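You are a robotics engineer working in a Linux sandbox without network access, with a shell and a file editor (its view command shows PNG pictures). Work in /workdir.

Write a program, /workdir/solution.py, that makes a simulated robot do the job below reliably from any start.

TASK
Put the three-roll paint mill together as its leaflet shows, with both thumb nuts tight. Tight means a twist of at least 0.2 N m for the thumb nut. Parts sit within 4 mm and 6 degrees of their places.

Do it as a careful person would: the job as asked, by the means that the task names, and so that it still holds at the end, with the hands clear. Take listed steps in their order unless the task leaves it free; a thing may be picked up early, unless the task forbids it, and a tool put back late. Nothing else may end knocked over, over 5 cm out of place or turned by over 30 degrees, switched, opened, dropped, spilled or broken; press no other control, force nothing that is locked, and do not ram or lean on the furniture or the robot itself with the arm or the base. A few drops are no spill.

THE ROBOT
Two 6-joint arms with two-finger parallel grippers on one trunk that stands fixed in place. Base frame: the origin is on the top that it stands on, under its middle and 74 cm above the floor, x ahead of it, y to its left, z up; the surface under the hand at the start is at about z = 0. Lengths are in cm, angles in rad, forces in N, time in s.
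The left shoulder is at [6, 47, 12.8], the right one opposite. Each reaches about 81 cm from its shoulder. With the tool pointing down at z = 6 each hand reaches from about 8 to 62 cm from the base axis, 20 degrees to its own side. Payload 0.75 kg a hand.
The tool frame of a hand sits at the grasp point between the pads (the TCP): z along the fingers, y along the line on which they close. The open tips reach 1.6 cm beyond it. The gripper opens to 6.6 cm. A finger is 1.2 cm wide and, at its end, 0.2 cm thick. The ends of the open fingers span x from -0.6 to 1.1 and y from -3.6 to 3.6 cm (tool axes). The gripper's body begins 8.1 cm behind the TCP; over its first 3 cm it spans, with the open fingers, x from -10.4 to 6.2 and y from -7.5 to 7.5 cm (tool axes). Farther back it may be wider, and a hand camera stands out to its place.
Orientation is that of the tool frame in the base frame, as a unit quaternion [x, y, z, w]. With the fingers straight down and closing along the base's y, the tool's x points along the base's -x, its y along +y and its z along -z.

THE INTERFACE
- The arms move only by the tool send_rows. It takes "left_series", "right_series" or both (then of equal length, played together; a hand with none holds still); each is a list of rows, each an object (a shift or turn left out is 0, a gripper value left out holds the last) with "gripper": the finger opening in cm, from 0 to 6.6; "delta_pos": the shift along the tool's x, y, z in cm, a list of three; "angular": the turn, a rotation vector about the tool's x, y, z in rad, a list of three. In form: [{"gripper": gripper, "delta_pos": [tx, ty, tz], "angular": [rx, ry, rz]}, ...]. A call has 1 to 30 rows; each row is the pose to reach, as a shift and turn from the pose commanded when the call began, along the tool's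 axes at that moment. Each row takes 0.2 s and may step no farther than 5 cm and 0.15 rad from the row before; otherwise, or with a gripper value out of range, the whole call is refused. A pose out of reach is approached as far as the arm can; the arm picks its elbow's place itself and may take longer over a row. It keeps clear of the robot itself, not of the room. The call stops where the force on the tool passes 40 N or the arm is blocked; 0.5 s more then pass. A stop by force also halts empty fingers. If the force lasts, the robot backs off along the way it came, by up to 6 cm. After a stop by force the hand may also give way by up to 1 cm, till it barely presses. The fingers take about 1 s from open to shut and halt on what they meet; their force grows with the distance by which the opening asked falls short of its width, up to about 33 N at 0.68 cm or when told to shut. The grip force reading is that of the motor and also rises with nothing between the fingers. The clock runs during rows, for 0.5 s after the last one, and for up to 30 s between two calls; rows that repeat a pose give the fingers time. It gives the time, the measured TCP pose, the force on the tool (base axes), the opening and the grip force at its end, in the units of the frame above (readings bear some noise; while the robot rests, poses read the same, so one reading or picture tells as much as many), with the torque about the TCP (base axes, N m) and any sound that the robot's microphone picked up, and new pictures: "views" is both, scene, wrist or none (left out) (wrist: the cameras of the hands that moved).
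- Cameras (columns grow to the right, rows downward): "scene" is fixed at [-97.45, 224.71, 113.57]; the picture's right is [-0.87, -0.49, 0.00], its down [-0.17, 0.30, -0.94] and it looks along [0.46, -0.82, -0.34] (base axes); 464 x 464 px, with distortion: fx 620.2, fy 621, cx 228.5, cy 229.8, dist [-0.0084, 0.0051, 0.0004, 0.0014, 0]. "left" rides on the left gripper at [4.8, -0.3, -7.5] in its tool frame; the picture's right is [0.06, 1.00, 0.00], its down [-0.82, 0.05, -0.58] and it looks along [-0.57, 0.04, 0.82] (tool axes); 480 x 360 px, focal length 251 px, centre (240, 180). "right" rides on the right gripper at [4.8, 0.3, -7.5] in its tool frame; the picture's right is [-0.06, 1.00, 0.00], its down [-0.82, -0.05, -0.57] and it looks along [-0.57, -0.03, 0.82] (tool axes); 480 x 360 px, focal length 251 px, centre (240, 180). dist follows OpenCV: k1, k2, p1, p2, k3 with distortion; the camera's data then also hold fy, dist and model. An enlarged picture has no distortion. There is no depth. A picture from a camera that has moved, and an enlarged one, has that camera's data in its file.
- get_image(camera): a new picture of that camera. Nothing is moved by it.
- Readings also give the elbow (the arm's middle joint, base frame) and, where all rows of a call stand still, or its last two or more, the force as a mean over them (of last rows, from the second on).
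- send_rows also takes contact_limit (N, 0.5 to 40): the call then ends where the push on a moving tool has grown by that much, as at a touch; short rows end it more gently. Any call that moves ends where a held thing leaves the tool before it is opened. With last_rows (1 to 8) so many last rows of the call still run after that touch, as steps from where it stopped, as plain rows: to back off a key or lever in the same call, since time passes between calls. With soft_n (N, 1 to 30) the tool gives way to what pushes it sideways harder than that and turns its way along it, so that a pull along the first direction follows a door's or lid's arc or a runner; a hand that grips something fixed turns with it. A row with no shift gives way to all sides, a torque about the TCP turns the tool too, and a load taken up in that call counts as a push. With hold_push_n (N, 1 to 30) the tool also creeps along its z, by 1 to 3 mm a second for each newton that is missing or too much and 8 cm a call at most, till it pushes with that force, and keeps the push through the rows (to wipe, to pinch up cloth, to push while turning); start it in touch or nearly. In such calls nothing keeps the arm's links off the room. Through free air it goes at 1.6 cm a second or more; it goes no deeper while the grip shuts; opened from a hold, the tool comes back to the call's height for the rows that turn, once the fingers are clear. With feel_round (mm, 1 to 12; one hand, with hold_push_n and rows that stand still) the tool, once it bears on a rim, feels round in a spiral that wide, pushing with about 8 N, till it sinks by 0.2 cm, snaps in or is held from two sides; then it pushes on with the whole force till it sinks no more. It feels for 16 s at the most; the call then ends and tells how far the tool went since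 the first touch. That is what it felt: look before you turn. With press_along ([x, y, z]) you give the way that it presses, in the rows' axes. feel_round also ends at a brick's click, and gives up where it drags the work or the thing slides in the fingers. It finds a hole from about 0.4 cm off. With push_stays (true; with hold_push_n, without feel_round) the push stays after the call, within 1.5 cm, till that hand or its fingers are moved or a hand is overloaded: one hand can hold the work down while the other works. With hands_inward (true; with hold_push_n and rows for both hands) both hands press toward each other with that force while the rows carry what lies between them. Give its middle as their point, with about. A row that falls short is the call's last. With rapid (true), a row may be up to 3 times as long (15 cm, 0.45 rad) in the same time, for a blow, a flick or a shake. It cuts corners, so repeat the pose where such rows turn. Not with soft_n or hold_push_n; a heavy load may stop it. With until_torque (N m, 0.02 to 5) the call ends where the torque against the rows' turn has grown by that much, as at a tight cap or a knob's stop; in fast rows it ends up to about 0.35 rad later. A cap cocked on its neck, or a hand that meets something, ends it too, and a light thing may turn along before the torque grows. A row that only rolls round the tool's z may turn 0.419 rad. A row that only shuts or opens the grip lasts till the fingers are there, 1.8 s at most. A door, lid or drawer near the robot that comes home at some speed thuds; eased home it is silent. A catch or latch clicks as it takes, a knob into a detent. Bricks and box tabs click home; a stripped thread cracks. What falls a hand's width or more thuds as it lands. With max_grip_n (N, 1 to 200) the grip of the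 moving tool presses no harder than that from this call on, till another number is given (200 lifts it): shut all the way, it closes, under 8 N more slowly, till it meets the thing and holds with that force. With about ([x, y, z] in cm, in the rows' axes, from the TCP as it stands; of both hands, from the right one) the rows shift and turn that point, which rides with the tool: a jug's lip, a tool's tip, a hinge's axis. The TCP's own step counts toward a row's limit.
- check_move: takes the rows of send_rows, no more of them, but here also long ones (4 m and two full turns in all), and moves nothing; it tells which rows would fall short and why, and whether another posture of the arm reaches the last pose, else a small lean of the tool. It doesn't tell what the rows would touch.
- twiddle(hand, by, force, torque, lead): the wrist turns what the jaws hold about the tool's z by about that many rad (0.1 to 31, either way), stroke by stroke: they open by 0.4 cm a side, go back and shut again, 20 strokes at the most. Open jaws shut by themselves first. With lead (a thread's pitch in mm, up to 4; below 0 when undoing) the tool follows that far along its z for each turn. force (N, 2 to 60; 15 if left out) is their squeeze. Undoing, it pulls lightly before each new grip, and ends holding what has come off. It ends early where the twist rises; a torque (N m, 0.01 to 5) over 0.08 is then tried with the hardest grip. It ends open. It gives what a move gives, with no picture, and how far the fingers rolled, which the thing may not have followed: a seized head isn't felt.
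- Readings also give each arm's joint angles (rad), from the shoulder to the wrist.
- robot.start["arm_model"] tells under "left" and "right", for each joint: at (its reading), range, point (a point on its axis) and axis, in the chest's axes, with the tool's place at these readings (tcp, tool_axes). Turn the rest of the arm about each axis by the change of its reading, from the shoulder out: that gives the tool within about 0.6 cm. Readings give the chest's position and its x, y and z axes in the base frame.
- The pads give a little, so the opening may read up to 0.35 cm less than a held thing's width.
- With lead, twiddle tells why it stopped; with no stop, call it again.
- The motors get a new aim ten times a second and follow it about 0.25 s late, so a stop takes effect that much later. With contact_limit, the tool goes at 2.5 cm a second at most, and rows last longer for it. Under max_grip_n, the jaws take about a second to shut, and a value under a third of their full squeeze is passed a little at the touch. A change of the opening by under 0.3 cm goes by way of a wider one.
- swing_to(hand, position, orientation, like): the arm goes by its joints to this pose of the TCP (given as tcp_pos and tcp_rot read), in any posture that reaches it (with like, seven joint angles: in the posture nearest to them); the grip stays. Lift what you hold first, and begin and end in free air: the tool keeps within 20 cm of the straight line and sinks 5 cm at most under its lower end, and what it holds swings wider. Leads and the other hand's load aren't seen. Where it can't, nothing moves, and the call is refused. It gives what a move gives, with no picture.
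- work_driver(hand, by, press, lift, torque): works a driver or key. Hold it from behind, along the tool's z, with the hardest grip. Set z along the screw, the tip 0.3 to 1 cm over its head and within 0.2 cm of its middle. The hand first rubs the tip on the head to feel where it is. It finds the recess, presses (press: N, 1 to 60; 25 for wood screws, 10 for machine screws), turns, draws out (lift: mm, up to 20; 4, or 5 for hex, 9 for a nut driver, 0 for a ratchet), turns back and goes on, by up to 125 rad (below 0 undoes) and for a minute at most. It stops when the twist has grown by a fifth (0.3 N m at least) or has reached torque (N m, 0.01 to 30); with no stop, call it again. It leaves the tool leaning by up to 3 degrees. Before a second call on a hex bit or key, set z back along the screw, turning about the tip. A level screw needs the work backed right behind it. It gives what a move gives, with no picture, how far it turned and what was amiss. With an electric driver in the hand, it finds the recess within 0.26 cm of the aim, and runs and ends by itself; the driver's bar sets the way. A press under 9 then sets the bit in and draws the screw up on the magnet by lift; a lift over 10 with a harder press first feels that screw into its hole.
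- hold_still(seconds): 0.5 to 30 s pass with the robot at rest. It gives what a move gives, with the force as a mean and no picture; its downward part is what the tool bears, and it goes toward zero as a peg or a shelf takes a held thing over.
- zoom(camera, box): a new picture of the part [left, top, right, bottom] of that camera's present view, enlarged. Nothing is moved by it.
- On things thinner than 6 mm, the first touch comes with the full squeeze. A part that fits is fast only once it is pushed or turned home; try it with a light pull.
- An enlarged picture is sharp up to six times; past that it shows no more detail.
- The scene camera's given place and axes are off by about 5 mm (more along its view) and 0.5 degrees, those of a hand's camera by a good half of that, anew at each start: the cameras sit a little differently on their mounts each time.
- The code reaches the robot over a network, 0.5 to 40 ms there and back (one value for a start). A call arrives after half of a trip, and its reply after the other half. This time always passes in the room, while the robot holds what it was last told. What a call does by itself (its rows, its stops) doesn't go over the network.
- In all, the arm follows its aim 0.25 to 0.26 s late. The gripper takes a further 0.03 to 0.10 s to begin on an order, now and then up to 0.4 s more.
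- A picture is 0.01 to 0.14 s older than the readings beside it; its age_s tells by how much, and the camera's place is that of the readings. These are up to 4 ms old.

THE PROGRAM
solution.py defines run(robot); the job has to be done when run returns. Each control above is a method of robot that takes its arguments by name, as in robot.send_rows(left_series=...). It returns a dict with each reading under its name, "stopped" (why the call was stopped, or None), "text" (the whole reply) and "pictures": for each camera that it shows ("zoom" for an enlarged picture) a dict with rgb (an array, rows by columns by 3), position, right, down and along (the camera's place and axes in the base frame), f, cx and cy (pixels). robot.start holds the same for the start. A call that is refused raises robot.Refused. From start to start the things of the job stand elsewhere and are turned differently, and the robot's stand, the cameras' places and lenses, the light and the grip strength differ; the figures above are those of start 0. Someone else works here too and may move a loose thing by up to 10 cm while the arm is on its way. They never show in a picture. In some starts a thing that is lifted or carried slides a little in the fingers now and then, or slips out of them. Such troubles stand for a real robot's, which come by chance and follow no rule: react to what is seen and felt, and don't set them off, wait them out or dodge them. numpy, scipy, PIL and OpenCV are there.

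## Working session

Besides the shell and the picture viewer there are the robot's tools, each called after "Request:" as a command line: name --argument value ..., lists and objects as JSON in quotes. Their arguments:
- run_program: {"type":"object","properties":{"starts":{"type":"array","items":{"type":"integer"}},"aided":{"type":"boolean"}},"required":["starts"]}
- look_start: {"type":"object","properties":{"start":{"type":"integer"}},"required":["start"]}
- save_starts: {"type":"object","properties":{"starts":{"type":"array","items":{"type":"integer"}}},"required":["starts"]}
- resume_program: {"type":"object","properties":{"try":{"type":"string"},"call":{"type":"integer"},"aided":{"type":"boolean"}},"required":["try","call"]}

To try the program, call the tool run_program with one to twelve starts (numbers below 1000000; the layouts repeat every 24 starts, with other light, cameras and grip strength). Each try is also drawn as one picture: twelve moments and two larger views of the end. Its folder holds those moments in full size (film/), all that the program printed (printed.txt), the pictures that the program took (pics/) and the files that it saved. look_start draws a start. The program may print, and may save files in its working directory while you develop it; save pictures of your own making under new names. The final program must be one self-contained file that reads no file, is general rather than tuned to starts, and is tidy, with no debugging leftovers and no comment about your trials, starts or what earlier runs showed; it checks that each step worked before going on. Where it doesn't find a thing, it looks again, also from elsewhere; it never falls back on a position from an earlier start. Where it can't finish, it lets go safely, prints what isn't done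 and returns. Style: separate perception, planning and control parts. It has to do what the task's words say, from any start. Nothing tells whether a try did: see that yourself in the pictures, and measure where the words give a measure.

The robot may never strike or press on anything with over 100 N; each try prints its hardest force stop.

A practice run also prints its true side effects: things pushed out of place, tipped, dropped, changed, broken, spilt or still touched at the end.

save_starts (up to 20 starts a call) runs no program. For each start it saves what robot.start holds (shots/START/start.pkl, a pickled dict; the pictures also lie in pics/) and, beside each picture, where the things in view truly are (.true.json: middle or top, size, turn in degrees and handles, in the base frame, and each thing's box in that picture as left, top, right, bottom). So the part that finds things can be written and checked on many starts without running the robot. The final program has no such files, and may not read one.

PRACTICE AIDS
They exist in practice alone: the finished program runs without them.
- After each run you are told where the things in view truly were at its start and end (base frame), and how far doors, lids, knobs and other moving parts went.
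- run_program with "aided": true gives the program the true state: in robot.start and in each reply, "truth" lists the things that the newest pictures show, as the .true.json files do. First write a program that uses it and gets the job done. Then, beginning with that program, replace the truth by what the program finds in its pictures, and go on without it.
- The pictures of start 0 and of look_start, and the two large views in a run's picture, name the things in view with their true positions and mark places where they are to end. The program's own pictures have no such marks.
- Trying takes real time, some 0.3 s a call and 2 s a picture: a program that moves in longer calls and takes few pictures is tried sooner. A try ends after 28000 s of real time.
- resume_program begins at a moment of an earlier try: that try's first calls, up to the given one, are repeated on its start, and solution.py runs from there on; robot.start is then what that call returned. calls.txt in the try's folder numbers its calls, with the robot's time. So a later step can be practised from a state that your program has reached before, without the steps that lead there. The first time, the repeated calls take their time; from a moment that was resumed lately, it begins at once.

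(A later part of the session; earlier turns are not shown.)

```bash
cd /workdir; cat src/h_eyes.py src/j_job.py
```

```text
# ======================================================================================
# Control: looking
# ======================================================================================

BENCH = ((0, 72), (-66, 42))


class Cell:
    """Both arms and what is known of the bench: moves that keep off things, and looks."""

    def __init__(self, robot):
        self.calibration = Calibration(robot.start, ("left", "right"))
        self.world = World(self.calibration)
        self.left, self.right = self.arms = [Arm(robot, hand, self.calibration) for hand in ("left", "right")]
        self.left.other, self.right.other = self.right, self.left

    def room(self, arm, without=()):
        return Room(self.world, arm, load=arm.load_points(), without=without, beside=arm.other.joints)

    def go(self, arm, joints):
        route = plan_route(self.room(arm), arm.joints, joints)
        if route is None:
            raise Trouble("there is no free way for the %s arm" % arm.hand)
        stopped = arm.travel(route, 3.0 if arm.held else 4.5)
        if stopped:
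            raise Trouble("the %s arm was stopped on its way: %s" % (arm.hand, stopped))

    def park(self, arm):
        if np.abs(arm.parking - arm.joints).max() > 0.15:
            self.go(arm, arm.parking)

    def visit(self, arm, point, distance, spin=0.0, lean=0.0):
        """Bring an arm's camera to look at a point.  Returns whether it can."""
        self.park(arm.other)
        joints = plan_viewpoint(self.room(arm), self.calibration.mount(arm.hand), np.array(point), distance, spin, lean)
        if joints is not None:
            self.go(arm, joints)
        return joints is not None

    def nearest_arm(self, point):
        return min(self.arms, key=lambda arm: np.linalg.norm(arm.linkage.shoulder - point))

    def fit_fingers(self, arm):
        """Learn where the camera sits on its hand from the fingertips in its picture."""
        fingers = finger_shape(round(arm.opening, 1))
        sight = arm.look(apply(arm.tool, fingers.corners[fingers.corners[:, 2] > 0]), masked=False)

        def sighting(state):
            return inv(self.calibration.mount(arm.hand, state))

        guess, _, doubt = self.calibration.expect(sighting)
        fit = fit_shape(fingers, guess, doubt, sight.views, reaches=(14, 8, 4))
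        if fit.score > 0.4:
            self.calibration.learn(sighting, fit)

    def fit_frame(self, arm, sight, least=0.45, seen_at=None):
        """Learn the arm's errors from a sight of the frame.  Returns whether the frame was seen."""
        def sighting(state):
            return inv(sight.camera(state)) @ self.calibration.frame(state)

        self.calibration.loosen(arm.hand, Calibration.DRIFT)
        guess, _, doubt = self.calibration.expect(sighting)
        others = sight.placed(self.world.scene([FRAME]) + arm.load_scene())
        if seen_at is None:
            fit = seek_shape(FRAME, guess, doubt, sight.views, others)
        else:
            fit = fit_shape(FRAME, guess, doubt, sight.views, others, inv(sight.camera()) @ seen_at)
        if fit.score > least and fit.count > 55:
            self.calibration.learn(sighting, fit)
            return True
        return False

    def find_frame(self, arm):
        """Look for the frame, first in the middle of the bench."""
        for y, x, spin in itertools.product((-5, -20, 10), (32, 20), (0, 1.2)):
            point = apply(self.calibration.frame(), (0, 0, 0)) if self.world.frame_found else (x, y, 0)
            if self.visit(arm, point, 36, spin):
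                sight = arm.look()
                finding = FRAME_PATTERN.search([sight], ((10, 56), (-35, 25)), self.world.robot)
                if finding:
                    if not self.world.frame_found:
                        self.calibration.place_frame(finding.place)
                    if self.fit_frame(arm, sight, seen_at=finding.place):
                        self.world.frame_found = True
                        return
        raise Trouble("the %s camera does not find the frame" % arm.hand)

    def calibrate(self, arm):
        """Look at the frame from several postures.  Returns the sights."""
        self.fit_fingers(arm)
        self.find_frame(arm)
        sights = []
        for spin, lean in ((0, 0), (1.6, 0.3), (-1.6, 0.3), (0.4, 0.55), (-0.8, -0.3), (2.4, 0), (0, 0.3)):
            if len(sights) < 5 and self.visit(arm, apply(self.calibration.frame(), (0, 0, 5)), 27, spin, lean):
                sight = arm.look()
                if self.fit_frame(arm, sight):
                    sights.append(sight)
        if len(sights) < 3:
            raise Trouble("the %s camera does not make out the frame" % arm.hand)
        return sights

    def scan(self, spin=0.0):
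        """Sights of the whole bench."""
        sights = []
        for row, y in enumerate((29, 10, -9, -28, -45)):
            for x in (-18, 2, 22)[::1 - 2 * (row % 2)]:
                point = apply(self.calibration.frame(), (x, y, 0))
                arm = self.nearest_arm(point)
                if self.visit(arm, point, 38, spin):
                    sights.append(arm.look())
        return sights

    def note_find(self, thing, finding):
        thing.place = self.world.grounded(thing.kind, finding.place)
        if thing.kind is CRANK:
            self.world.post = finding.place

    def survey(self, sights):
        """Find the leaflet, the loose parts and the clutter anew, in sights of the whole bench."""
        world = self.world
        sights = [sight for arm in self.arms for sight in arm.balance([s for s in sights if s.hand == arm.hand])]
        world.things = [thing for thing in world.things if thing not in world.loose()]
        board = BOARD_PATTERN.search(sights, ((40, 85), BENCH[1]), world.scene([LEAFLET]), count=1)
        world.leaflet = board.place if board else world.leaflet
        for kind, pattern in PATTERNS.items():
            for _ in range(len(kind.seats) - sum(thing.kind is kind for thing in world.things)):
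                finding = pattern.search(sights, BENCH, world.scene([POST] * (kind is CRANK)))
                if finding:
                    world.things.append(Thing(kind, finding.place))
                    self.note_find(world.things[-1], finding)
        world.clutter = Clutter(sights, BENCH, world.scene())

    def refind(self, thing, sights, reach):
        """Look for a loose part round the place where it was.  Returns whether it was found."""
        scene = self.world.scene([thing] + [POST] * (thing.kind is CRANK))
        finding = PATTERNS[thing.kind].search(sights, around(thing.centre, reach), scene, [thing.place], 3)
        if finding:
            self.note_find(thing, finding)
        return bool(finding)

    def locate(self, arm, thing):
        """Take a nearer look at a loose part and its neighbours, and look round if it has been moved."""
        sights = []
        for distance, spin in ((24, 0), (24, 1.3), (36, -1.3), (36, 0.6)):
            if self.visit(arm, thing.centre, distance, spin):
                sights.append(arm.look(apply(thing.place, thing.kind.shape.corners)))
            if len(sights) > 1 and self.refind(thing, sights[-2:], 16):
                for other in self.world.loose():
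                    if other is not thing and np.linalg.norm(other.centre - thing.centre) < 16:
                        self.refind(other, sights[-2:], 14)
                return
        self.world.things.remove(thing)
        raise Trouble("the %s is not where it was" % thing.kind.name)
# ======================================================================================
# Control: the leaflet's steps
# ======================================================================================


class Job(Handler):
    ATTEMPTS = 6

    def prepare(self):
        sights = self.calibrate(self.right) + self.calibrate(self.left)
        self.survey(sights + self.scan())

    def pick_part(self, kind, seat):
        """The loose part of a kind that lies handiest; if none is known, the bench is searched again."""
        for spin in (1.2, -1.2, 0):
            if self.world.loose(kind):
                goal = (self.calibration.frame() @ seat)[:3, 3]
                return min(self.world.loose(kind), key=lambda thing: np.linalg.norm(thing.centre - goal))
            self.survey(self.scan(spin))
        raise Trouble("no %s is to be seen" % kind.name)

    def relay(self, thing, seat):
        """Move a loose part to a better place on the bench."""
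        transfer = plan_relay(self.world, self.arms, thing, seat)
        if transfer is None:
            raise Trouble("no hand can get at the %s" % thing.kind.name)
        self.take(thing, transfer.take)
        self.set_down(transfer.take.arm, transfer.place)

    def clear_frame(self):
        for thing in self.world.loose():
            if on_frame(self.world, thing):
                self.locate(self.nearest_arm(thing.centre), thing)
                self.relay(thing, thing.kind.seats[0])

    def mount(self, kind, seat):
        """Bring a part of a kind to a seat."""
        thing = self.pick_part(kind, seat)
        for _ in range(3):
            self.locate(self.nearest_arm(thing.centre), thing)
            transfer = plan_transfer(self.world, self.arms, thing, seat)
            if transfer:
                self.take(thing, transfer.take)
                self.seat(transfer.take.arm, transfer)
                return
            self.relay(thing, seat)
        raise Trouble("no hand can bring the %s to its place" % kind.name)

    def recover(self):
        """After a trouble: put down what is held, and free the hands."""
        for arm in self.arms:
            thing = arm.held
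            if thing:
                try:
                    self.check_hold(arm)
                except Trouble:
                    self.let_go(arm)
                    continue
                grip = Grip(Z, Y, Z, 0, arm.width)
                grip.tool = inv(arm.in_hand)
                arm.line(shifted(arm.tool, 3 * Z))
                transfer = plan_set_down(self.world, self.arms, thing, thing.kind.seats[0], [Take(arm, grip, 0, [], 0)])
                if transfer is None:
                    raise Trouble("there is no place to put the %s down" % thing.kind.name)
                self.set_down(arm, transfer.place)
            else:
                self.withdraw(arm)

    def persist(self, step, *arguments):
        for attempt in range(1, self.ATTEMPTS + 1):
            try:
                return step(*arguments)
            except Trouble as trouble:
                print("Trouble:", trouble)
                self.recover()
                if attempt == self.ATTEMPTS:
                    raise

    def assemble(self):
        self.prepare()
        self.finish()

    def finish(self):
        self.persist(self.clear_frame)
        for kind in LEAFLET_ORDER:
            for seat in kind.seats[sum(thing.kind is kind and thing.seat is not None for thing in self.world.things):]:
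                self.persist(self.mount, kind, seat)
                print("In place:", kind.name)
        for arm in self.arms:
            self.park(arm)


def run(robot):
    Job(robot).assemble()
```

```bash
cd /workdir; cat src/i_hands.py
```

```text
# ======================================================================================
# Control: taking parts and putting them in place
# ======================================================================================

NUDGES = [(0, 0), (0, 0.22), (0, -0.22), (0.22, 0), (-0.22, 0), (0, 0.42), (0, -0.42), (0.2, 0.2), (-0.2, -0.2)]

SLIDE, FAR_SLIDE = spread((0.25, 0.05, 0.25), (1, 4, 1)), spread((0.7, 0.1, 0.7), (5, 6, 5))
PUSH = 0.9
SWING, TIGHT, WRIST_FRICTION = 2.62, 0.22, 0.07


def rubbing(inner, outer, turns=3):
    """Points of a flat spiral from one radius to another."""
    angles = np.arange(12 * turns) * np.pi / 6
    return np.linspace(inner, outer, len(angles))[:, None] * np.column_stack([np.cos(angles), np.sin(angles)])


class Handler(Cell):
    """Takes, carries and puts one part at a time, and checks each of these steps."""

    def joints_at(self, arm, *tools):
        """The joints for the first of these poses that is in reach and has room."""
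        room = self.room(arm)
        for tool in tools:
            joints = arm.linkage.solve(tool, 0.03)
            if joints is not None and room(joints) > -0.3:
                return joints
        raise Trouble("the %s hand has no room there" % arm.hand)

    def measure(self, arm, thing, doubt):
        """Fit a part near its place in a close look.  Returns the fit, with its pose on the bench."""
        shape, place = thing.kind.shape, self.world.place_of(thing)
        sight = arm.look(apply(place, shape.corners))
        camera, _, camera_doubt = self.calibration.expect(sight.camera)
        guess, others = inv(camera) @ place, sight.placed(self.world.scene([thing]))
        doubt = turned_about_centre(doubt, shape, place) + carry(camera_doubt, inv(guess))
        fit = seek_shape(shape, guess, doubt, sight.views, others)
        fit.agreement = sight.agreement(shape, fit.place, others)[0]
        fit.place = camera @ fit.place
        return fit

    def follow_part(self, arm, thing, doubt):
        """Correct a loose part's place from the hand that is on its way to it."""
        fit = self.measure(arm, thing, doubt)
        if fit.score < (0.3 if fit.agreement > -0.1 else 0.5):
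            raise Trouble("the %s does not show where it was" % thing.kind.name)
        thing.place = fit.place

    def check_hold(self, arm):
        """Make sure that the part is still between the fingers."""
        if abs(arm.opening - arm.width + 0.1) > min(0.45, 0.4 * arm.width):
            thing = arm.held
            thing.place = arm.tool @ arm.in_hand
            raise Trouble("the fingers read %.1f cm, which is not the %s" % (arm.opening, thing.kind.name))

    def fit_held(self, arm, doubt):
        """See how the part lies in the hand.  doubt is given at the fingertips, in the tool's axes.
        Returns the sight, and whether the part was made out in it."""
        self.check_hold(arm)
        sight, mount, shape = arm.look(), self.calibration.mount(arm.hand), arm.held.kind.shape
        tips, others = pose((FINGER_MIDDLE, 0, 1)), sight.placed(self.world.scene())

        def fit_at(pivot, doubt):
            in_hand = tips @ pose(rotation=rot(Y * pivot * DEG)) @ inv(tips) @ arm.in_hand
            return seek_shape(shape, inv(mount) @ in_hand, carry(doubt, inv(in_hand) @ tips), sight.views, others)

        fit = fit_at(0, doubt)
        if fit.score < 0.45:
            slid = max((fit_at(pivot, FAR_SLIDE) for pivot in range(-48, 49, 12)), key=lambda fit: fit.score)
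            fit = slid if slid.score > max(0.45, fit.score + 0.15) and slid.count > 0.6 * fit.count else fit
        if fit.score > 0.3:
            arm.in_hand = mount @ fit.place
        return sight, fit.score > 0.3

    def review(self, arm, doubt):
        """See anew where the held part and the frame are."""
        sight, seen = self.fit_held(arm, doubt)
        if not seen:
            raise Trouble("the %s does not show in the hand as it was taken" % arm.held.kind.name)
        self.fit_frame(arm, sight, 0.3)

    def take(self, thing, take):
        arm, grip = take.arm, take.grip
        self.park(arm.other)

        def tool(back=0.0):
            return thing.place @ grip.tool @ pose(-Z * back)

        self.go(arm, self.joints_at(arm, tool(HOVER), tool(RETREAT)))
        self.follow_part(arm, thing, PATTERNS[thing.kind].doubt)
        arm.settle(tool(RETREAT), 0.2)
        self.follow_part(arm, thing, PATTERNS[thing.kind].doubt / 4)
        arm.settle(tool(RETREAT), 0.2, opening=take.opening)
        for back in (1.8, 0):
            stopped = arm.settle(tool(back), 0.15, 3, stride=0.6)
            if stopped or gap(arm.tool, tool(back))[0] > 0.5:
                raise Trouble("the fingers met something on their way to the %s" % thing.kind.name)
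        arm.grip(0)
        arm.held, arm.width, thing.held = thing, grip.width, True
        arm.in_hand = shifted(inv(grip.tool), (inv(arm.tool) @ tool())[:3, 3] * (1, 0, 1))
        self.check_hold(arm)
        start = arm.tool
        for shift in take.way_out:
            arm.line(shifted(start, shift), stride=0.8)
        self.calibration.loosen(arm.hand, 0.3 * DEG)
        self.fit_held(arm, spread((0.2, 0.07, 0.2), (1.5, 4, 1.5)))

    def let_go(self, arm):
        """Open the fingers a little, draw them back, and open them fully."""
        thing = arm.held
        thing.place, thing.held, arm.held = arm.tool @ arm.in_hand, False, None
        arm.grip(min(FULL_OPENING, arm.width + RELEASE))
        self.calibration.loosen(arm.hand, 0.3 * DEG)
        self.withdraw(arm)

    def withdraw(self, arm):
        """Back an empty hand out along its fingers, till it has room to open."""
        room = Room(self.world, arm, FULL_OPENING, beside=arm.other.joints)
        for _ in range(6):
            back = arm.tool @ pose(-2 * Z)
            if room(arm.joints) > 2.0 or arm.linkage.solve(back, 0.02) is None:
                break
            arm.line(back)
        if room(arm.joints) < 0.3:
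            self.park(arm)
        arm.grip(FULL_OPENING)

    def set_down(self, arm, place):
        """Put the held part on the bench."""
        def tool(height):
            return shifted(place, height * Z) @ inv(arm.in_hand)

        self.go(arm, self.joints_at(arm, tool(5), tool(3)))
        self.fit_held(arm, SLIDE)
        arm.settle(tool(2), 0.3)
        self.feel_in(arm, tool(0), Z, -3, lambda height: 0)
        self.let_go(arm)

    def bring(self, arm, seat):
        """Carry the held part to the start of its way in, and see where the frame is on the way."""
        kind = arm.held.kind

        def tool(shift):
            return self.calibration.frame() @ shifted(seat, shift) @ inv(arm.in_hand)

        lookouts = kind.detour[:1] or [kind.way_in + height * Z for height in (8, 6, 4, 2, 1)]
        self.go(arm, self.joints_at(arm, *map(tool, lookouts)))
        self.review(arm, SLIDE)
        for shift in kind.detour[1:]:
            arm.line(tool(shift))
        arm.settle(tool(kind.way_in), 0.2)
        self.review(arm, SLIDE)

    def feel_in(self, arm, aim, way, short, rubs):
        """Push the tool lightly along -way till it is `short` of its aim.  Where the part is held
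        up, rub it round in widening circles, as often as `rubs` allows for the height that is left."""
        across = np.array([X, np.cross(way, X)]) if abs(way[2]) > 0.5 else np.array([Z, np.cross(way, Z)])
        spot, bias, stalls = np.zeros(2), np.zeros(2), 0
        height = (arm.tool - aim)[:3, 3] @ way
        while height > short + 0.1 and stalls <= rubs(height):
            sink = max(height - PUSH - 0.1 * stalls, short - (0.2 if short else PUSH))
            rub = rubbing(0.15 * stalls, 0.15 * stalls + 0.25) if stalls else []
            path = [shifted(aim, (spot + bias + shift) @ across + sink * way) for shift in (*rub, 0)]
            arm.trace([between(arm.tool, path[0], 0.5)] + path, pressing=True)
            before, height, aside = height, (arm.tool - aim)[:3, 3] @ way, across @ (arm.tool - aim)[:3, 3]
            if np.linalg.norm(aside) > 1.1:
                return
            if before - height < 0.25:
                bias, stalls = (bias + spot - aside).clip(-0.8, 0.8), stalls + 1
            elif stalls:
                spot, bias, stalls = aside, np.zeros(2), 0

    def misfit(self, kind, place, seat):
        """How far a part is from a seat: along its way in, across it, and by what angle."""
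        local = inv(self.calibration.frame()) @ place
        shift, way = apply(local, kind.shape.centre) - apply(seat, kind.shape.centre), unit(kind.way_in)
        turn = rotvec((inv(seat) @ local)[:3, :3])
        return shift @ way, np.linalg.norm(np.cross(shift, way)), np.linalg.norm(turn * kind.matters)

    def push_home(self, arm, seat, short):
        """Push the held part to its seat, or so far in that it will fall the rest of the way."""
        kind = arm.held.kind
        for _ in range(3):
            frame = self.calibration.frame()
            way, aim = frame[:3, :3] @ kind.way_in, frame @ seat @ inv(arm.in_hand)
            arm.settle(shifted(aim, way), 0.12)
            self.feel_in(arm, aim, unit(way), short, lambda height: 1 if height < kind.fall + 0.4 else 3)
            self.fit_held(arm, SLIDE / 4)
            left, across, angle = self.misfit(kind, arm.tool @ arm.in_hand, seat)
            if left < kind.fall + 0.4 and across < 0.6 and angle < 7 * DEG:
                return
            arm.line(shifted(arm.tool, way - left * unit(way)), stride=0.8)
            arm.settle(shifted(aim, way), 0.2)
            self.review(arm, SLIDE)
        raise Trouble("the %s does not go into its place" % kind.name)

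    def check_seated(self, arm, thing):
        """Look at a part that was let go in its seat; if it is not there, it counts as loose again."""
        seat = thing.seat
        for spin in (0, 1.3, -1.3):
            if self.visit(arm, apply(self.calibration.frame(), seat[:3, 3]), 20, spin):
                self.fit_frame(arm, arm.look(), 0.3)
                fit = self.measure(arm, thing, spread(0.3, 3))
                left, across, angle = self.misfit(thing.kind, fit.place, seat)
                if fit.score > 0.3:
                    if abs(left) < 0.35 and across < 0.4 and angle < 5 * DEG:
                        return
                    thing.place = fit.place
        thing.seat = None
        raise Trouble("the %s does not sit in its place" % thing.kind.name)

    def seat(self, arm, transfer):
        thing = arm.held
        self.bring(arm, transfer.seat)
        if thing.kind is NUT:
            self.screw_on(arm, transfer.seat)
        else:
            self.push_home(arm, transfer.seat, transfer.short)
        thing.seat = transfer.seat
        self.let_go(arm)
        self.check_seated(arm, thing)

    def stroke(self, arm, hold, height, roll, **options):
        """Turn the hand about a point of it, which stays at a height over the stud, to a wrist angle."""
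        path, angles = [], np.linspace(arm.joints[5], roll, 2 + int(abs(roll - arm.joints[5]) / 0.12))
        for angle in angles[1:] if len(angles) > 2 else angles:
            path.append(plan_twist(arm.linkage, shifted(self.stud, height * Z), hold, angle))
        return arm.follow(path, **options)

    def screw_on(self, arm, seat):
        """Start the held nut on its stud, run it down stroke by stroke, and tighten it."""
        frame = self.calibration.frame()
        for nudge in NUDGES:
            self.stud = shifted(frame @ pose(seat[:3, 3]), frame[:3, :3] @ (*nudge, 0))
            hold = inv(arm.in_hand)
            self.stroke(arm, hold, 2.2, -SWING)
            self.review(arm, SLIDE / 4)
            frame, hold = self.calibration.frame(), inv(arm.in_hand)
            self.stud = shifted(frame @ pose(seat[:3, 3]), frame[:3, :3] @ (*nudge, 0))
            arm.settle(arm.linkage.tool(plan_twist(arm.linkage, shifted(self.stud, 1.4 * Z), hold, -SWING)), 0.1)
            self.stroke(arm, hold, 0.8, -SWING, pressing=True)
            self.stroke(arm, hold, 0.2, -SWING, pressing=True)
            self.stroke(arm, hold, 0.4, SWING, pressing=True)
            low = arm.tool[2, 3]
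            arm.line(shifted(arm.tool, 0.9 * Z), pressing=True)
            self.check_hold(arm)
            if arm.tool[2, 3] - low < 0.35:
                break
        else:
            raise Trouble("the thumb nut does not take on its stud")
        arm.line(shifted(arm.tool, (low - arm.tool[2, 3]) * Z))
        self.stud, hold = frame @ pose(seat[:3, 3]), pose(rotation=DOWN) @ pose((-FINGER_MIDDLE, 0, -FINGERTIP))
        for _ in range(12):
            arm.grip(3.8)
            self.stroke(arm, hold, 0.7, -SWING)
            arm.grip(0)
            self.check_hold(arm)
            stopped = self.stroke(arm, hold, 0.65, SWING - 0.4, until_torque=0.3)
            if (stopped or arm.twist > 0.22) and self.tightness(arm) > TIGHT:
                return
        raise Trouble("the thumb nut does not get tight")

    def tightness(self, arm):
        """The twist that the nut bears when the hand turns on by a little, less the wrist's friction."""
        twists = []
        for _ in range(3):
            arm.send([{"angular": [0, 0, 0.05]}] * 3)
            twists.append(arm.twist)
        arm.send([{"angular": [0, 0, -0.05]}] * 3)
        return sorted(twists)[1] - WRIST_FRICTION
```

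```bash
cd /workdir; cat src/d_vision.py
```

```text
# ======================================================================================
# Perception: fitting shapes to pictures
# ======================================================================================

# What each material looks like: its blueness (B - R) / (B + R), and its log brightness
# against the table's (nan where it varies too much to tell).
BLUENESS = np.array([0, 0.55, -0.65, 0.05, 0, 0, -0.42, 0, 0, np.nan])
BRIGHTNESS = np.array([0, -0.9, np.nan, -0.5, np.nan, -1.7, -0.6, np.nan, np.nan, np.nan])
SHADING = 0.45
GLARING_BRASS = (250, 205, 70)  # stands in where a highlight has bleached brass to a pale yellow


class View:
    """One picture of a hand camera, white-balanced, with its lens.  `fingers` is their shape and
    pose in the camera: what they cover is left out."""

    def __init__(self, picture, gains=(1, 1, 1), fingers=None):
        self.picture, self.fingers = picture, fingers
        self.f, self.centre = picture["f"], np.array([picture["cx"] - 0.5, picture["cy"] - 0.5])
        self.raw = picture["rgb"].astype(np.float32) * np.array(gains, np.float32)
        glare = (picture["rgb"][..., :2].min(2) > 248) & (picture["rgb"][..., 2] < 248)
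        self.raw[glare & (self.raw[..., 2] < 0.95 * self.raw[..., 1])] = GLARING_BRASS
        self.rgb = cv2.GaussianBlur(self.raw, (0, 0), 0.7)
        self.up = np.array([picture[axis][2] for axis in ("right", "down", "along")])
        self.clear = np.ones(self.rgb.shape[:2], np.uint8)
        for solid in fingers[0].solids if fingers else ():
            outline = cv2.convexHull(self.project(apply(fingers[1], solid.corners)).round().astype(np.int32))
            cv2.fillConvexPoly(self.clear, outline, 0)
        self.clear = cv2.erode(self.clear, np.ones((3, 3)), iterations=2 + int(self.f / 250), borderValue=0)

    def project(self, points):
        return self.centre + self.f * points[..., :2] / np.maximum(points[..., 2:], 1e-3)

    def rays(self, pixels):
        return np.concatenate([(pixels - self.centre) / self.f, np.ones(pixels.shape[:-1] + (1,))], -1)

    def grid(self, stride):
        rows, columns = self.clear.shape
        return np.stack(np.meshgrid(np.arange(0, columns, stride), np.arange(0, rows, stride)), -1)

    def holds(self, pixels):
        index = np.clip(pixels + 0.5, 0, np.array(self.clear.shape[::-1]) - 1).astype(int)
        return self.clear[index[..., 1], index[..., 0]] > 0


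def read_at(image, pixels):
    """Bilinear values of an image at a 2-D array of pixels."""
    return cv2.remap(image, pixels.astype(np.float32), None, cv2.INTER_LINEAR, borderMode=cv2.BORDER_REPLICATE)


def looks(rgb):
    """Blueness and log brightness, along the last axis."""
    red, blue = rgb[..., 0], rgb[..., 2]
    return np.stack([(blue - red) / (blue + red + 20), np.log((red + rgb[..., 1] + blue) / 3 + 8)], -1)


def cast_scene(scene, rays):
    """First hits of camera rays in a scene, which is a list of (shape, pose in the camera)."""
    depth, material, normal = np.full(len(rays), np.inf), np.full(len(rays), TABLE), np.zeros((len(rays), 3))
    directions = unit(rays)
    for shape, place in scene:
        centre = apply(place, shape.centre)
        along = directions @ centre
        index = np.flatnonzero(centre @ centre - np.maximum(along, 0) ** 2 < shape.radius ** 2)
        if len(index):
            d, m, n = shape.cast(inv(place)[:3, 3], rays[index] @ place[:3, :3])
            nearer = d < depth[index]
            index = index[nearer]
            depth[index], material[index], normal[index] = d[nearer], m[nearer], n[nearer] @ place[:3, :3].T
    return depth, material, normal


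class Edges:
    """The edges of a shape that a view should show, and the materials on their two sides."""

    def __init__(self, shape, place, view, others=(), spacing=4.0):
        rows = shape.edges(inv(place)[:3, 3])
        seen = apply(place, rows[:, :3])
        pixels = view.project(seen)
        along = view.project(seen + EDGE_STEP * rows[:, 3:6] @ place[:3, :3].T) - pixels
        length = np.linalg.norm(along, axis=1)
        usable = (seen[:, 2] > 2) & view.holds(pixels)
        turn = np.floor(np.cumsum(np.where(usable, np.minimum(length / spacing, 1), 0)))
        index = np.flatnonzero(usable & (np.diff(turn, prepend=0) > 0))
        along = unit(along[index])
        pixels, normals, depth = pixels[index], np.column_stack([-along[:, 1], along[:, 0]]), seen[index, 2]

        rays = view.rays(pixels + np.array([-0.6, 0.6, -2.2, 2.2])[:, None, None] * normals).reshape(-1, 3)
        d, m, n = (a.reshape(4, len(index), *a.shape[1:]) for a in cast_scene([(shape, place), *others], rays))
        broad = (m[:2] == m[2:]).all(0)
        d, m, n = np.minimum(d[:2], 1e3), m[:2], n[:2]
        slack = 0.1 + 2.0 * np.sqrt(depth / view.f)
        own = np.abs(d - depth) < slack
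        in_sight = own.any(0) & (d.min(0) > depth - slack)
        crease = (n[0] * n[1]).sum(1) < 0.8
        step = np.abs(d[0] - d[1]) > slack + 0.1
        keep = in_sight & broad & ((m[0] != m[1]) | crease | step) & (m != GRANITE).any(0)
        self.view, self.index = view, index[keep]
        self.points, self.normals, self.trust = rows[self.index, :3], normals[keep], rows[self.index, 6]
        self.pixels, m, n = pixels[keep], m[:, keep], n[:, keep]

        # The changes of tint, light and roughness that are due from one side to the other.
        shade = BRIGHTNESS[m] + SHADING * (n @ view.up - 1) * (m != TABLE)
        self.tint_due, self.light_due = (np.nan_to_num(a[1] - a[0])[:, None] for a in (BLUENESS[m], shade))
        self.rough_due = ((m[1] == GRANITE) * 1.0 - (m[0] == GRANITE))[:, None]
        self.own_tint, self.open_side = BLUENESS[m][:, :, None], np.isin(m, (TABLE, HOLE))[:, :, None]
        self.taps = np.arange(-3, 4) if self.rough_due.any() else np.array([-3, 0, 3])
        self.tap_step = np.where(self.rough_due[:, 0] != 0, np.maximum(0.15 * view.f / depth[keep], 1.2), 0.5)

    def __len__(self):
        return len(self.points)

    def sample(self, pixels):
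        """Mean colour and its scatter along each edge's direction (axis 0), at some pixels for each."""
        along = self.tap_step[:, None, None] * self.normals[:, None, ::-1] * [1, -1]
        colours = np.stack([read_at(self.view.rgb, pixels + k * along) for k in self.taps])
        return np.dstack([colours.mean(0), 3 * colours[..., 1].std(0) * np.abs(self.rough_due)])

    def likeness(self, before, after):
        """How well the samples on the two sides of a line suit each edge, from 0 to 1."""
        tint, light = np.moveaxis(looks(np.stack([before, after])), -1, 0)
        rough = np.stack([side[..., 3] / (3 * side[..., 1] + 25) + 0.02 for side in (before, after)])
        astray = np.where(self.open_side, 0, np.maximum(np.abs(tint - self.own_tint) - 0.12, 0))
        tint, light = tint[1] - tint[0], light[1] - light[0]
        tinted = np.abs(self.tint_due) > 0.3
        by_tint = np.where(tinted, 2.2 * tint / np.where(tinted, self.tint_due, 1) - 0.2,
                           self.open_side.any(0) * (np.abs(tint) - 0.1) / 0.15)
        by_light = np.clip((np.abs(light) - 0.02) / 0.16, 0, 1) * np.where(
            light * np.sign(self.light_due) > 0, 1, np.clip(1.3 - 2 * np.abs(self.light_due), 0, 1))
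        by_rough = 1.3 - 2 * (rough[0] / rough[1]) ** self.rough_due
        smooth_outside = np.clip(1.7 - 12 * np.where(self.rough_due > 0, rough[0], rough[1]), 0, 1)
        other_cue = np.where(tinted, 0, np.maximum(by_light * smooth_outside, by_rough))
        return np.clip(np.maximum(by_tint, other_cue), 0, 1) * np.exp(-(astray ** 2).sum(0) / 0.3 ** 2)

    def search(self, reach, count=4):
        """The best few places along each edge's normal where the picture has such an edge."""
        steps = np.arange(-reach - 2, reach + 3)
        line = self.pixels[:, None] + steps[:, None] * self.normals[:, None]
        samples = self.sample(line)
        slope = np.linalg.norm(samples[:, 2:] - samples[:, :-2], axis=2)
        left, middle, right = slope[:, :-2], slope[:, 1:-1], slope[:, 2:]
        peak = (middle > left) & (middle >= right) & self.view.holds(line[:, 2:-2])
        quality = peak * self.likeness(samples[:, :-4], samples[:, 4:])
        quality *= 0.5 + 0.5 * middle / ((middle * (quality > 0.2)).max(1, keepdims=True) + 1e-6).clip(middle)
        offset = steps[2:-2] + 0.5 * (left - right) / np.minimum(left - 2 * middle + right, -1e-6)
        best = np.argsort(-quality, axis=1)[:, :count]
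        self.quality = np.take_along_axis(quality, best, 1)
        self.offsets = np.where(self.quality > 0, np.take_along_axis(offset, best, 1), 0)

    def slide(self, reach, stride=2):
        """The best shift of all edges together, within reach pixels."""
        steps = np.arange(-reach, reach + 1, stride)
        shifts = np.stack(np.meshgrid(steps, steps), -1).reshape(-1, 2)
        middle, half = self.pixels[:, None] + shifts, stride * self.normals[:, None]
        likeness = self.likeness(self.sample(middle - half), self.sample(middle + half))
        return shifts[(self.trust @ (likeness * self.view.holds(middle))).argmax()]

    def jacobian(self, place):
        """How far each edge moves along its normal for a small step of the shape."""
        seen = apply(place, self.points)
        pull = np.column_stack([self.normals, -(self.normals * seen[:, :2]).sum(1) / seen[:, 2]])
        pull = (pull * self.view.f / seen[:, 2:]) @ place[:3, :3]
        return np.hstack([pull, np.cross(self.points, pull)])


class Fit:
    """A shape's pose in the camera, its covariance, and the share of its edges that were found."""

    def __init__(self, place, covariance, score=0.0, count=0):
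        self.place, self.covariance, self.score, self.count = place, covariance, score, count


EDGE_NOISE = 2.0


def fit_shape(shape, guess, covariance, views, others=(), start=None, reaches=(10, 5, 3)):
    """Pull a shape's edges onto those of the views.  guess and covariance are the prior."""
    place, prior = (guess if start is None else start), np.linalg.inv(covariance)
    result = Fit(place, covariance)
    for reach in reaches:
        edges = [e for e in (Edges(shape, place, view, others) for view in views) if len(e)]
        if sum(map(len, edges)) < 8:
            return Fit(place, covariance)
        for e in edges:
            e.search(reach)
        jacobian = np.vstack([e.jacobian(place) for e in edges])
        offsets, quality = np.vstack([e.offsets for e in edges]), np.vstack([e.quality for e in edges])
        trust = np.concatenate([e.trust for e in edges])
        pull, step = prior @ to_step(inv(place) @ guess), np.zeros(6)
        for width in np.geomspace(0.6 * reach, max(0.6, 0.15 * reach), 8):
            vote = quality * np.exp(-0.5 * ((offsets - (jacobian @ step)[:, None]) / width) ** 2)
            total = vote.sum(1)
            weight = trust * total / (total + 0.15) / EDGE_NOISE ** 2
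            aim = (vote * offsets).sum(1) / (total + 1e-9)
            information = prior + jacobian.T @ (weight[:, None] * jacobian)
            step = np.linalg.solve(information, pull + jacobian.T @ (weight * aim))
        found = (np.minimum(2 * quality, 1) * np.exp(-0.5 * ((offsets - (jacobian @ step)[:, None]) / 1.2) ** 4)).max(1)
        place = place @ to_pose(step)
        result = Fit(place, np.linalg.inv(information), found @ trust / trust.sum(), trust.sum())
    return result


def seek_shape(shape, guess, covariance, views, others=()):
    """fit_shape for a guess that may be far off: it also tries sliding the edges over the first view."""
    view, centre = views[0], apply(guess, shape.centre)
    doubt = carry(covariance, pose(-shape.centre))
    reach = 2.5 * view.f / np.linalg.norm(centre) * np.sqrt(np.linalg.eigvalsh(doubt[:3, :3]).max())
    near = fit_shape(shape, guess, covariance, views, others, reaches=(7, 4, 3))
    edges = Edges(shape, guess, view, others if reach < 12 else (), spacing=6.0)
    if reach < 5 or len(edges) < 8:
        return near
    shift = edges.slide(2 * int(np.clip(reach / 2, 2, 18)))
    before, after = unit(view.rays(view.project(centre) + np.array([(0, 0), shift])))
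    far = fit_shape(shape, guess, covariance, views, others, pose(rotation=rot(np.cross(before, after))) @ guess, (8, 5, 3))
    return far if far.score > near.score + 0.02 else near


def white_balance(pictures):
    """Gains that make the bench grey, from one camera's pictures: it fills most of the pale parts
    of them that lie near the robot."""
    pale = [np.ones((1, 3))]
    for picture in pictures:
        view = View(picture)
        colours = cv2.blur(view.raw, (5, 5))[::4, ::4].reshape(-1, 3)
        ground = meet_level(camera_pose(picture), view.rays(view.grid(4)), 0).reshape(-1, 3)
        pale.append(colours[(colours.min(1) > 90) & (colours.max(1) < 245) & (colours.min(1) > 0.7 * colours.max(1))
                            & (np.abs(ground[:, 0] - 24) < 22) & (np.abs(ground[:, 1]) < 60)])
    pale = np.vstack(pale)
    return np.median(pale.mean(1, keepdims=True) / pale, axis=0)


def camera_pose(picture):
    u, _, vt = np.linalg.svd(np.column_stack([picture["right"], picture["down"], picture["along"]]))
    return pose(picture["position"], u @ vt)


def meet_level(camera, rays, height):
    """Where a camera's rays meet a level plane."""
    rays = rays @ camera[:3, :3].T
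    return camera[:3, 3] + rays * (height - camera[2, 3]) / np.minimum(rays[..., 2:], -1e-3)
```

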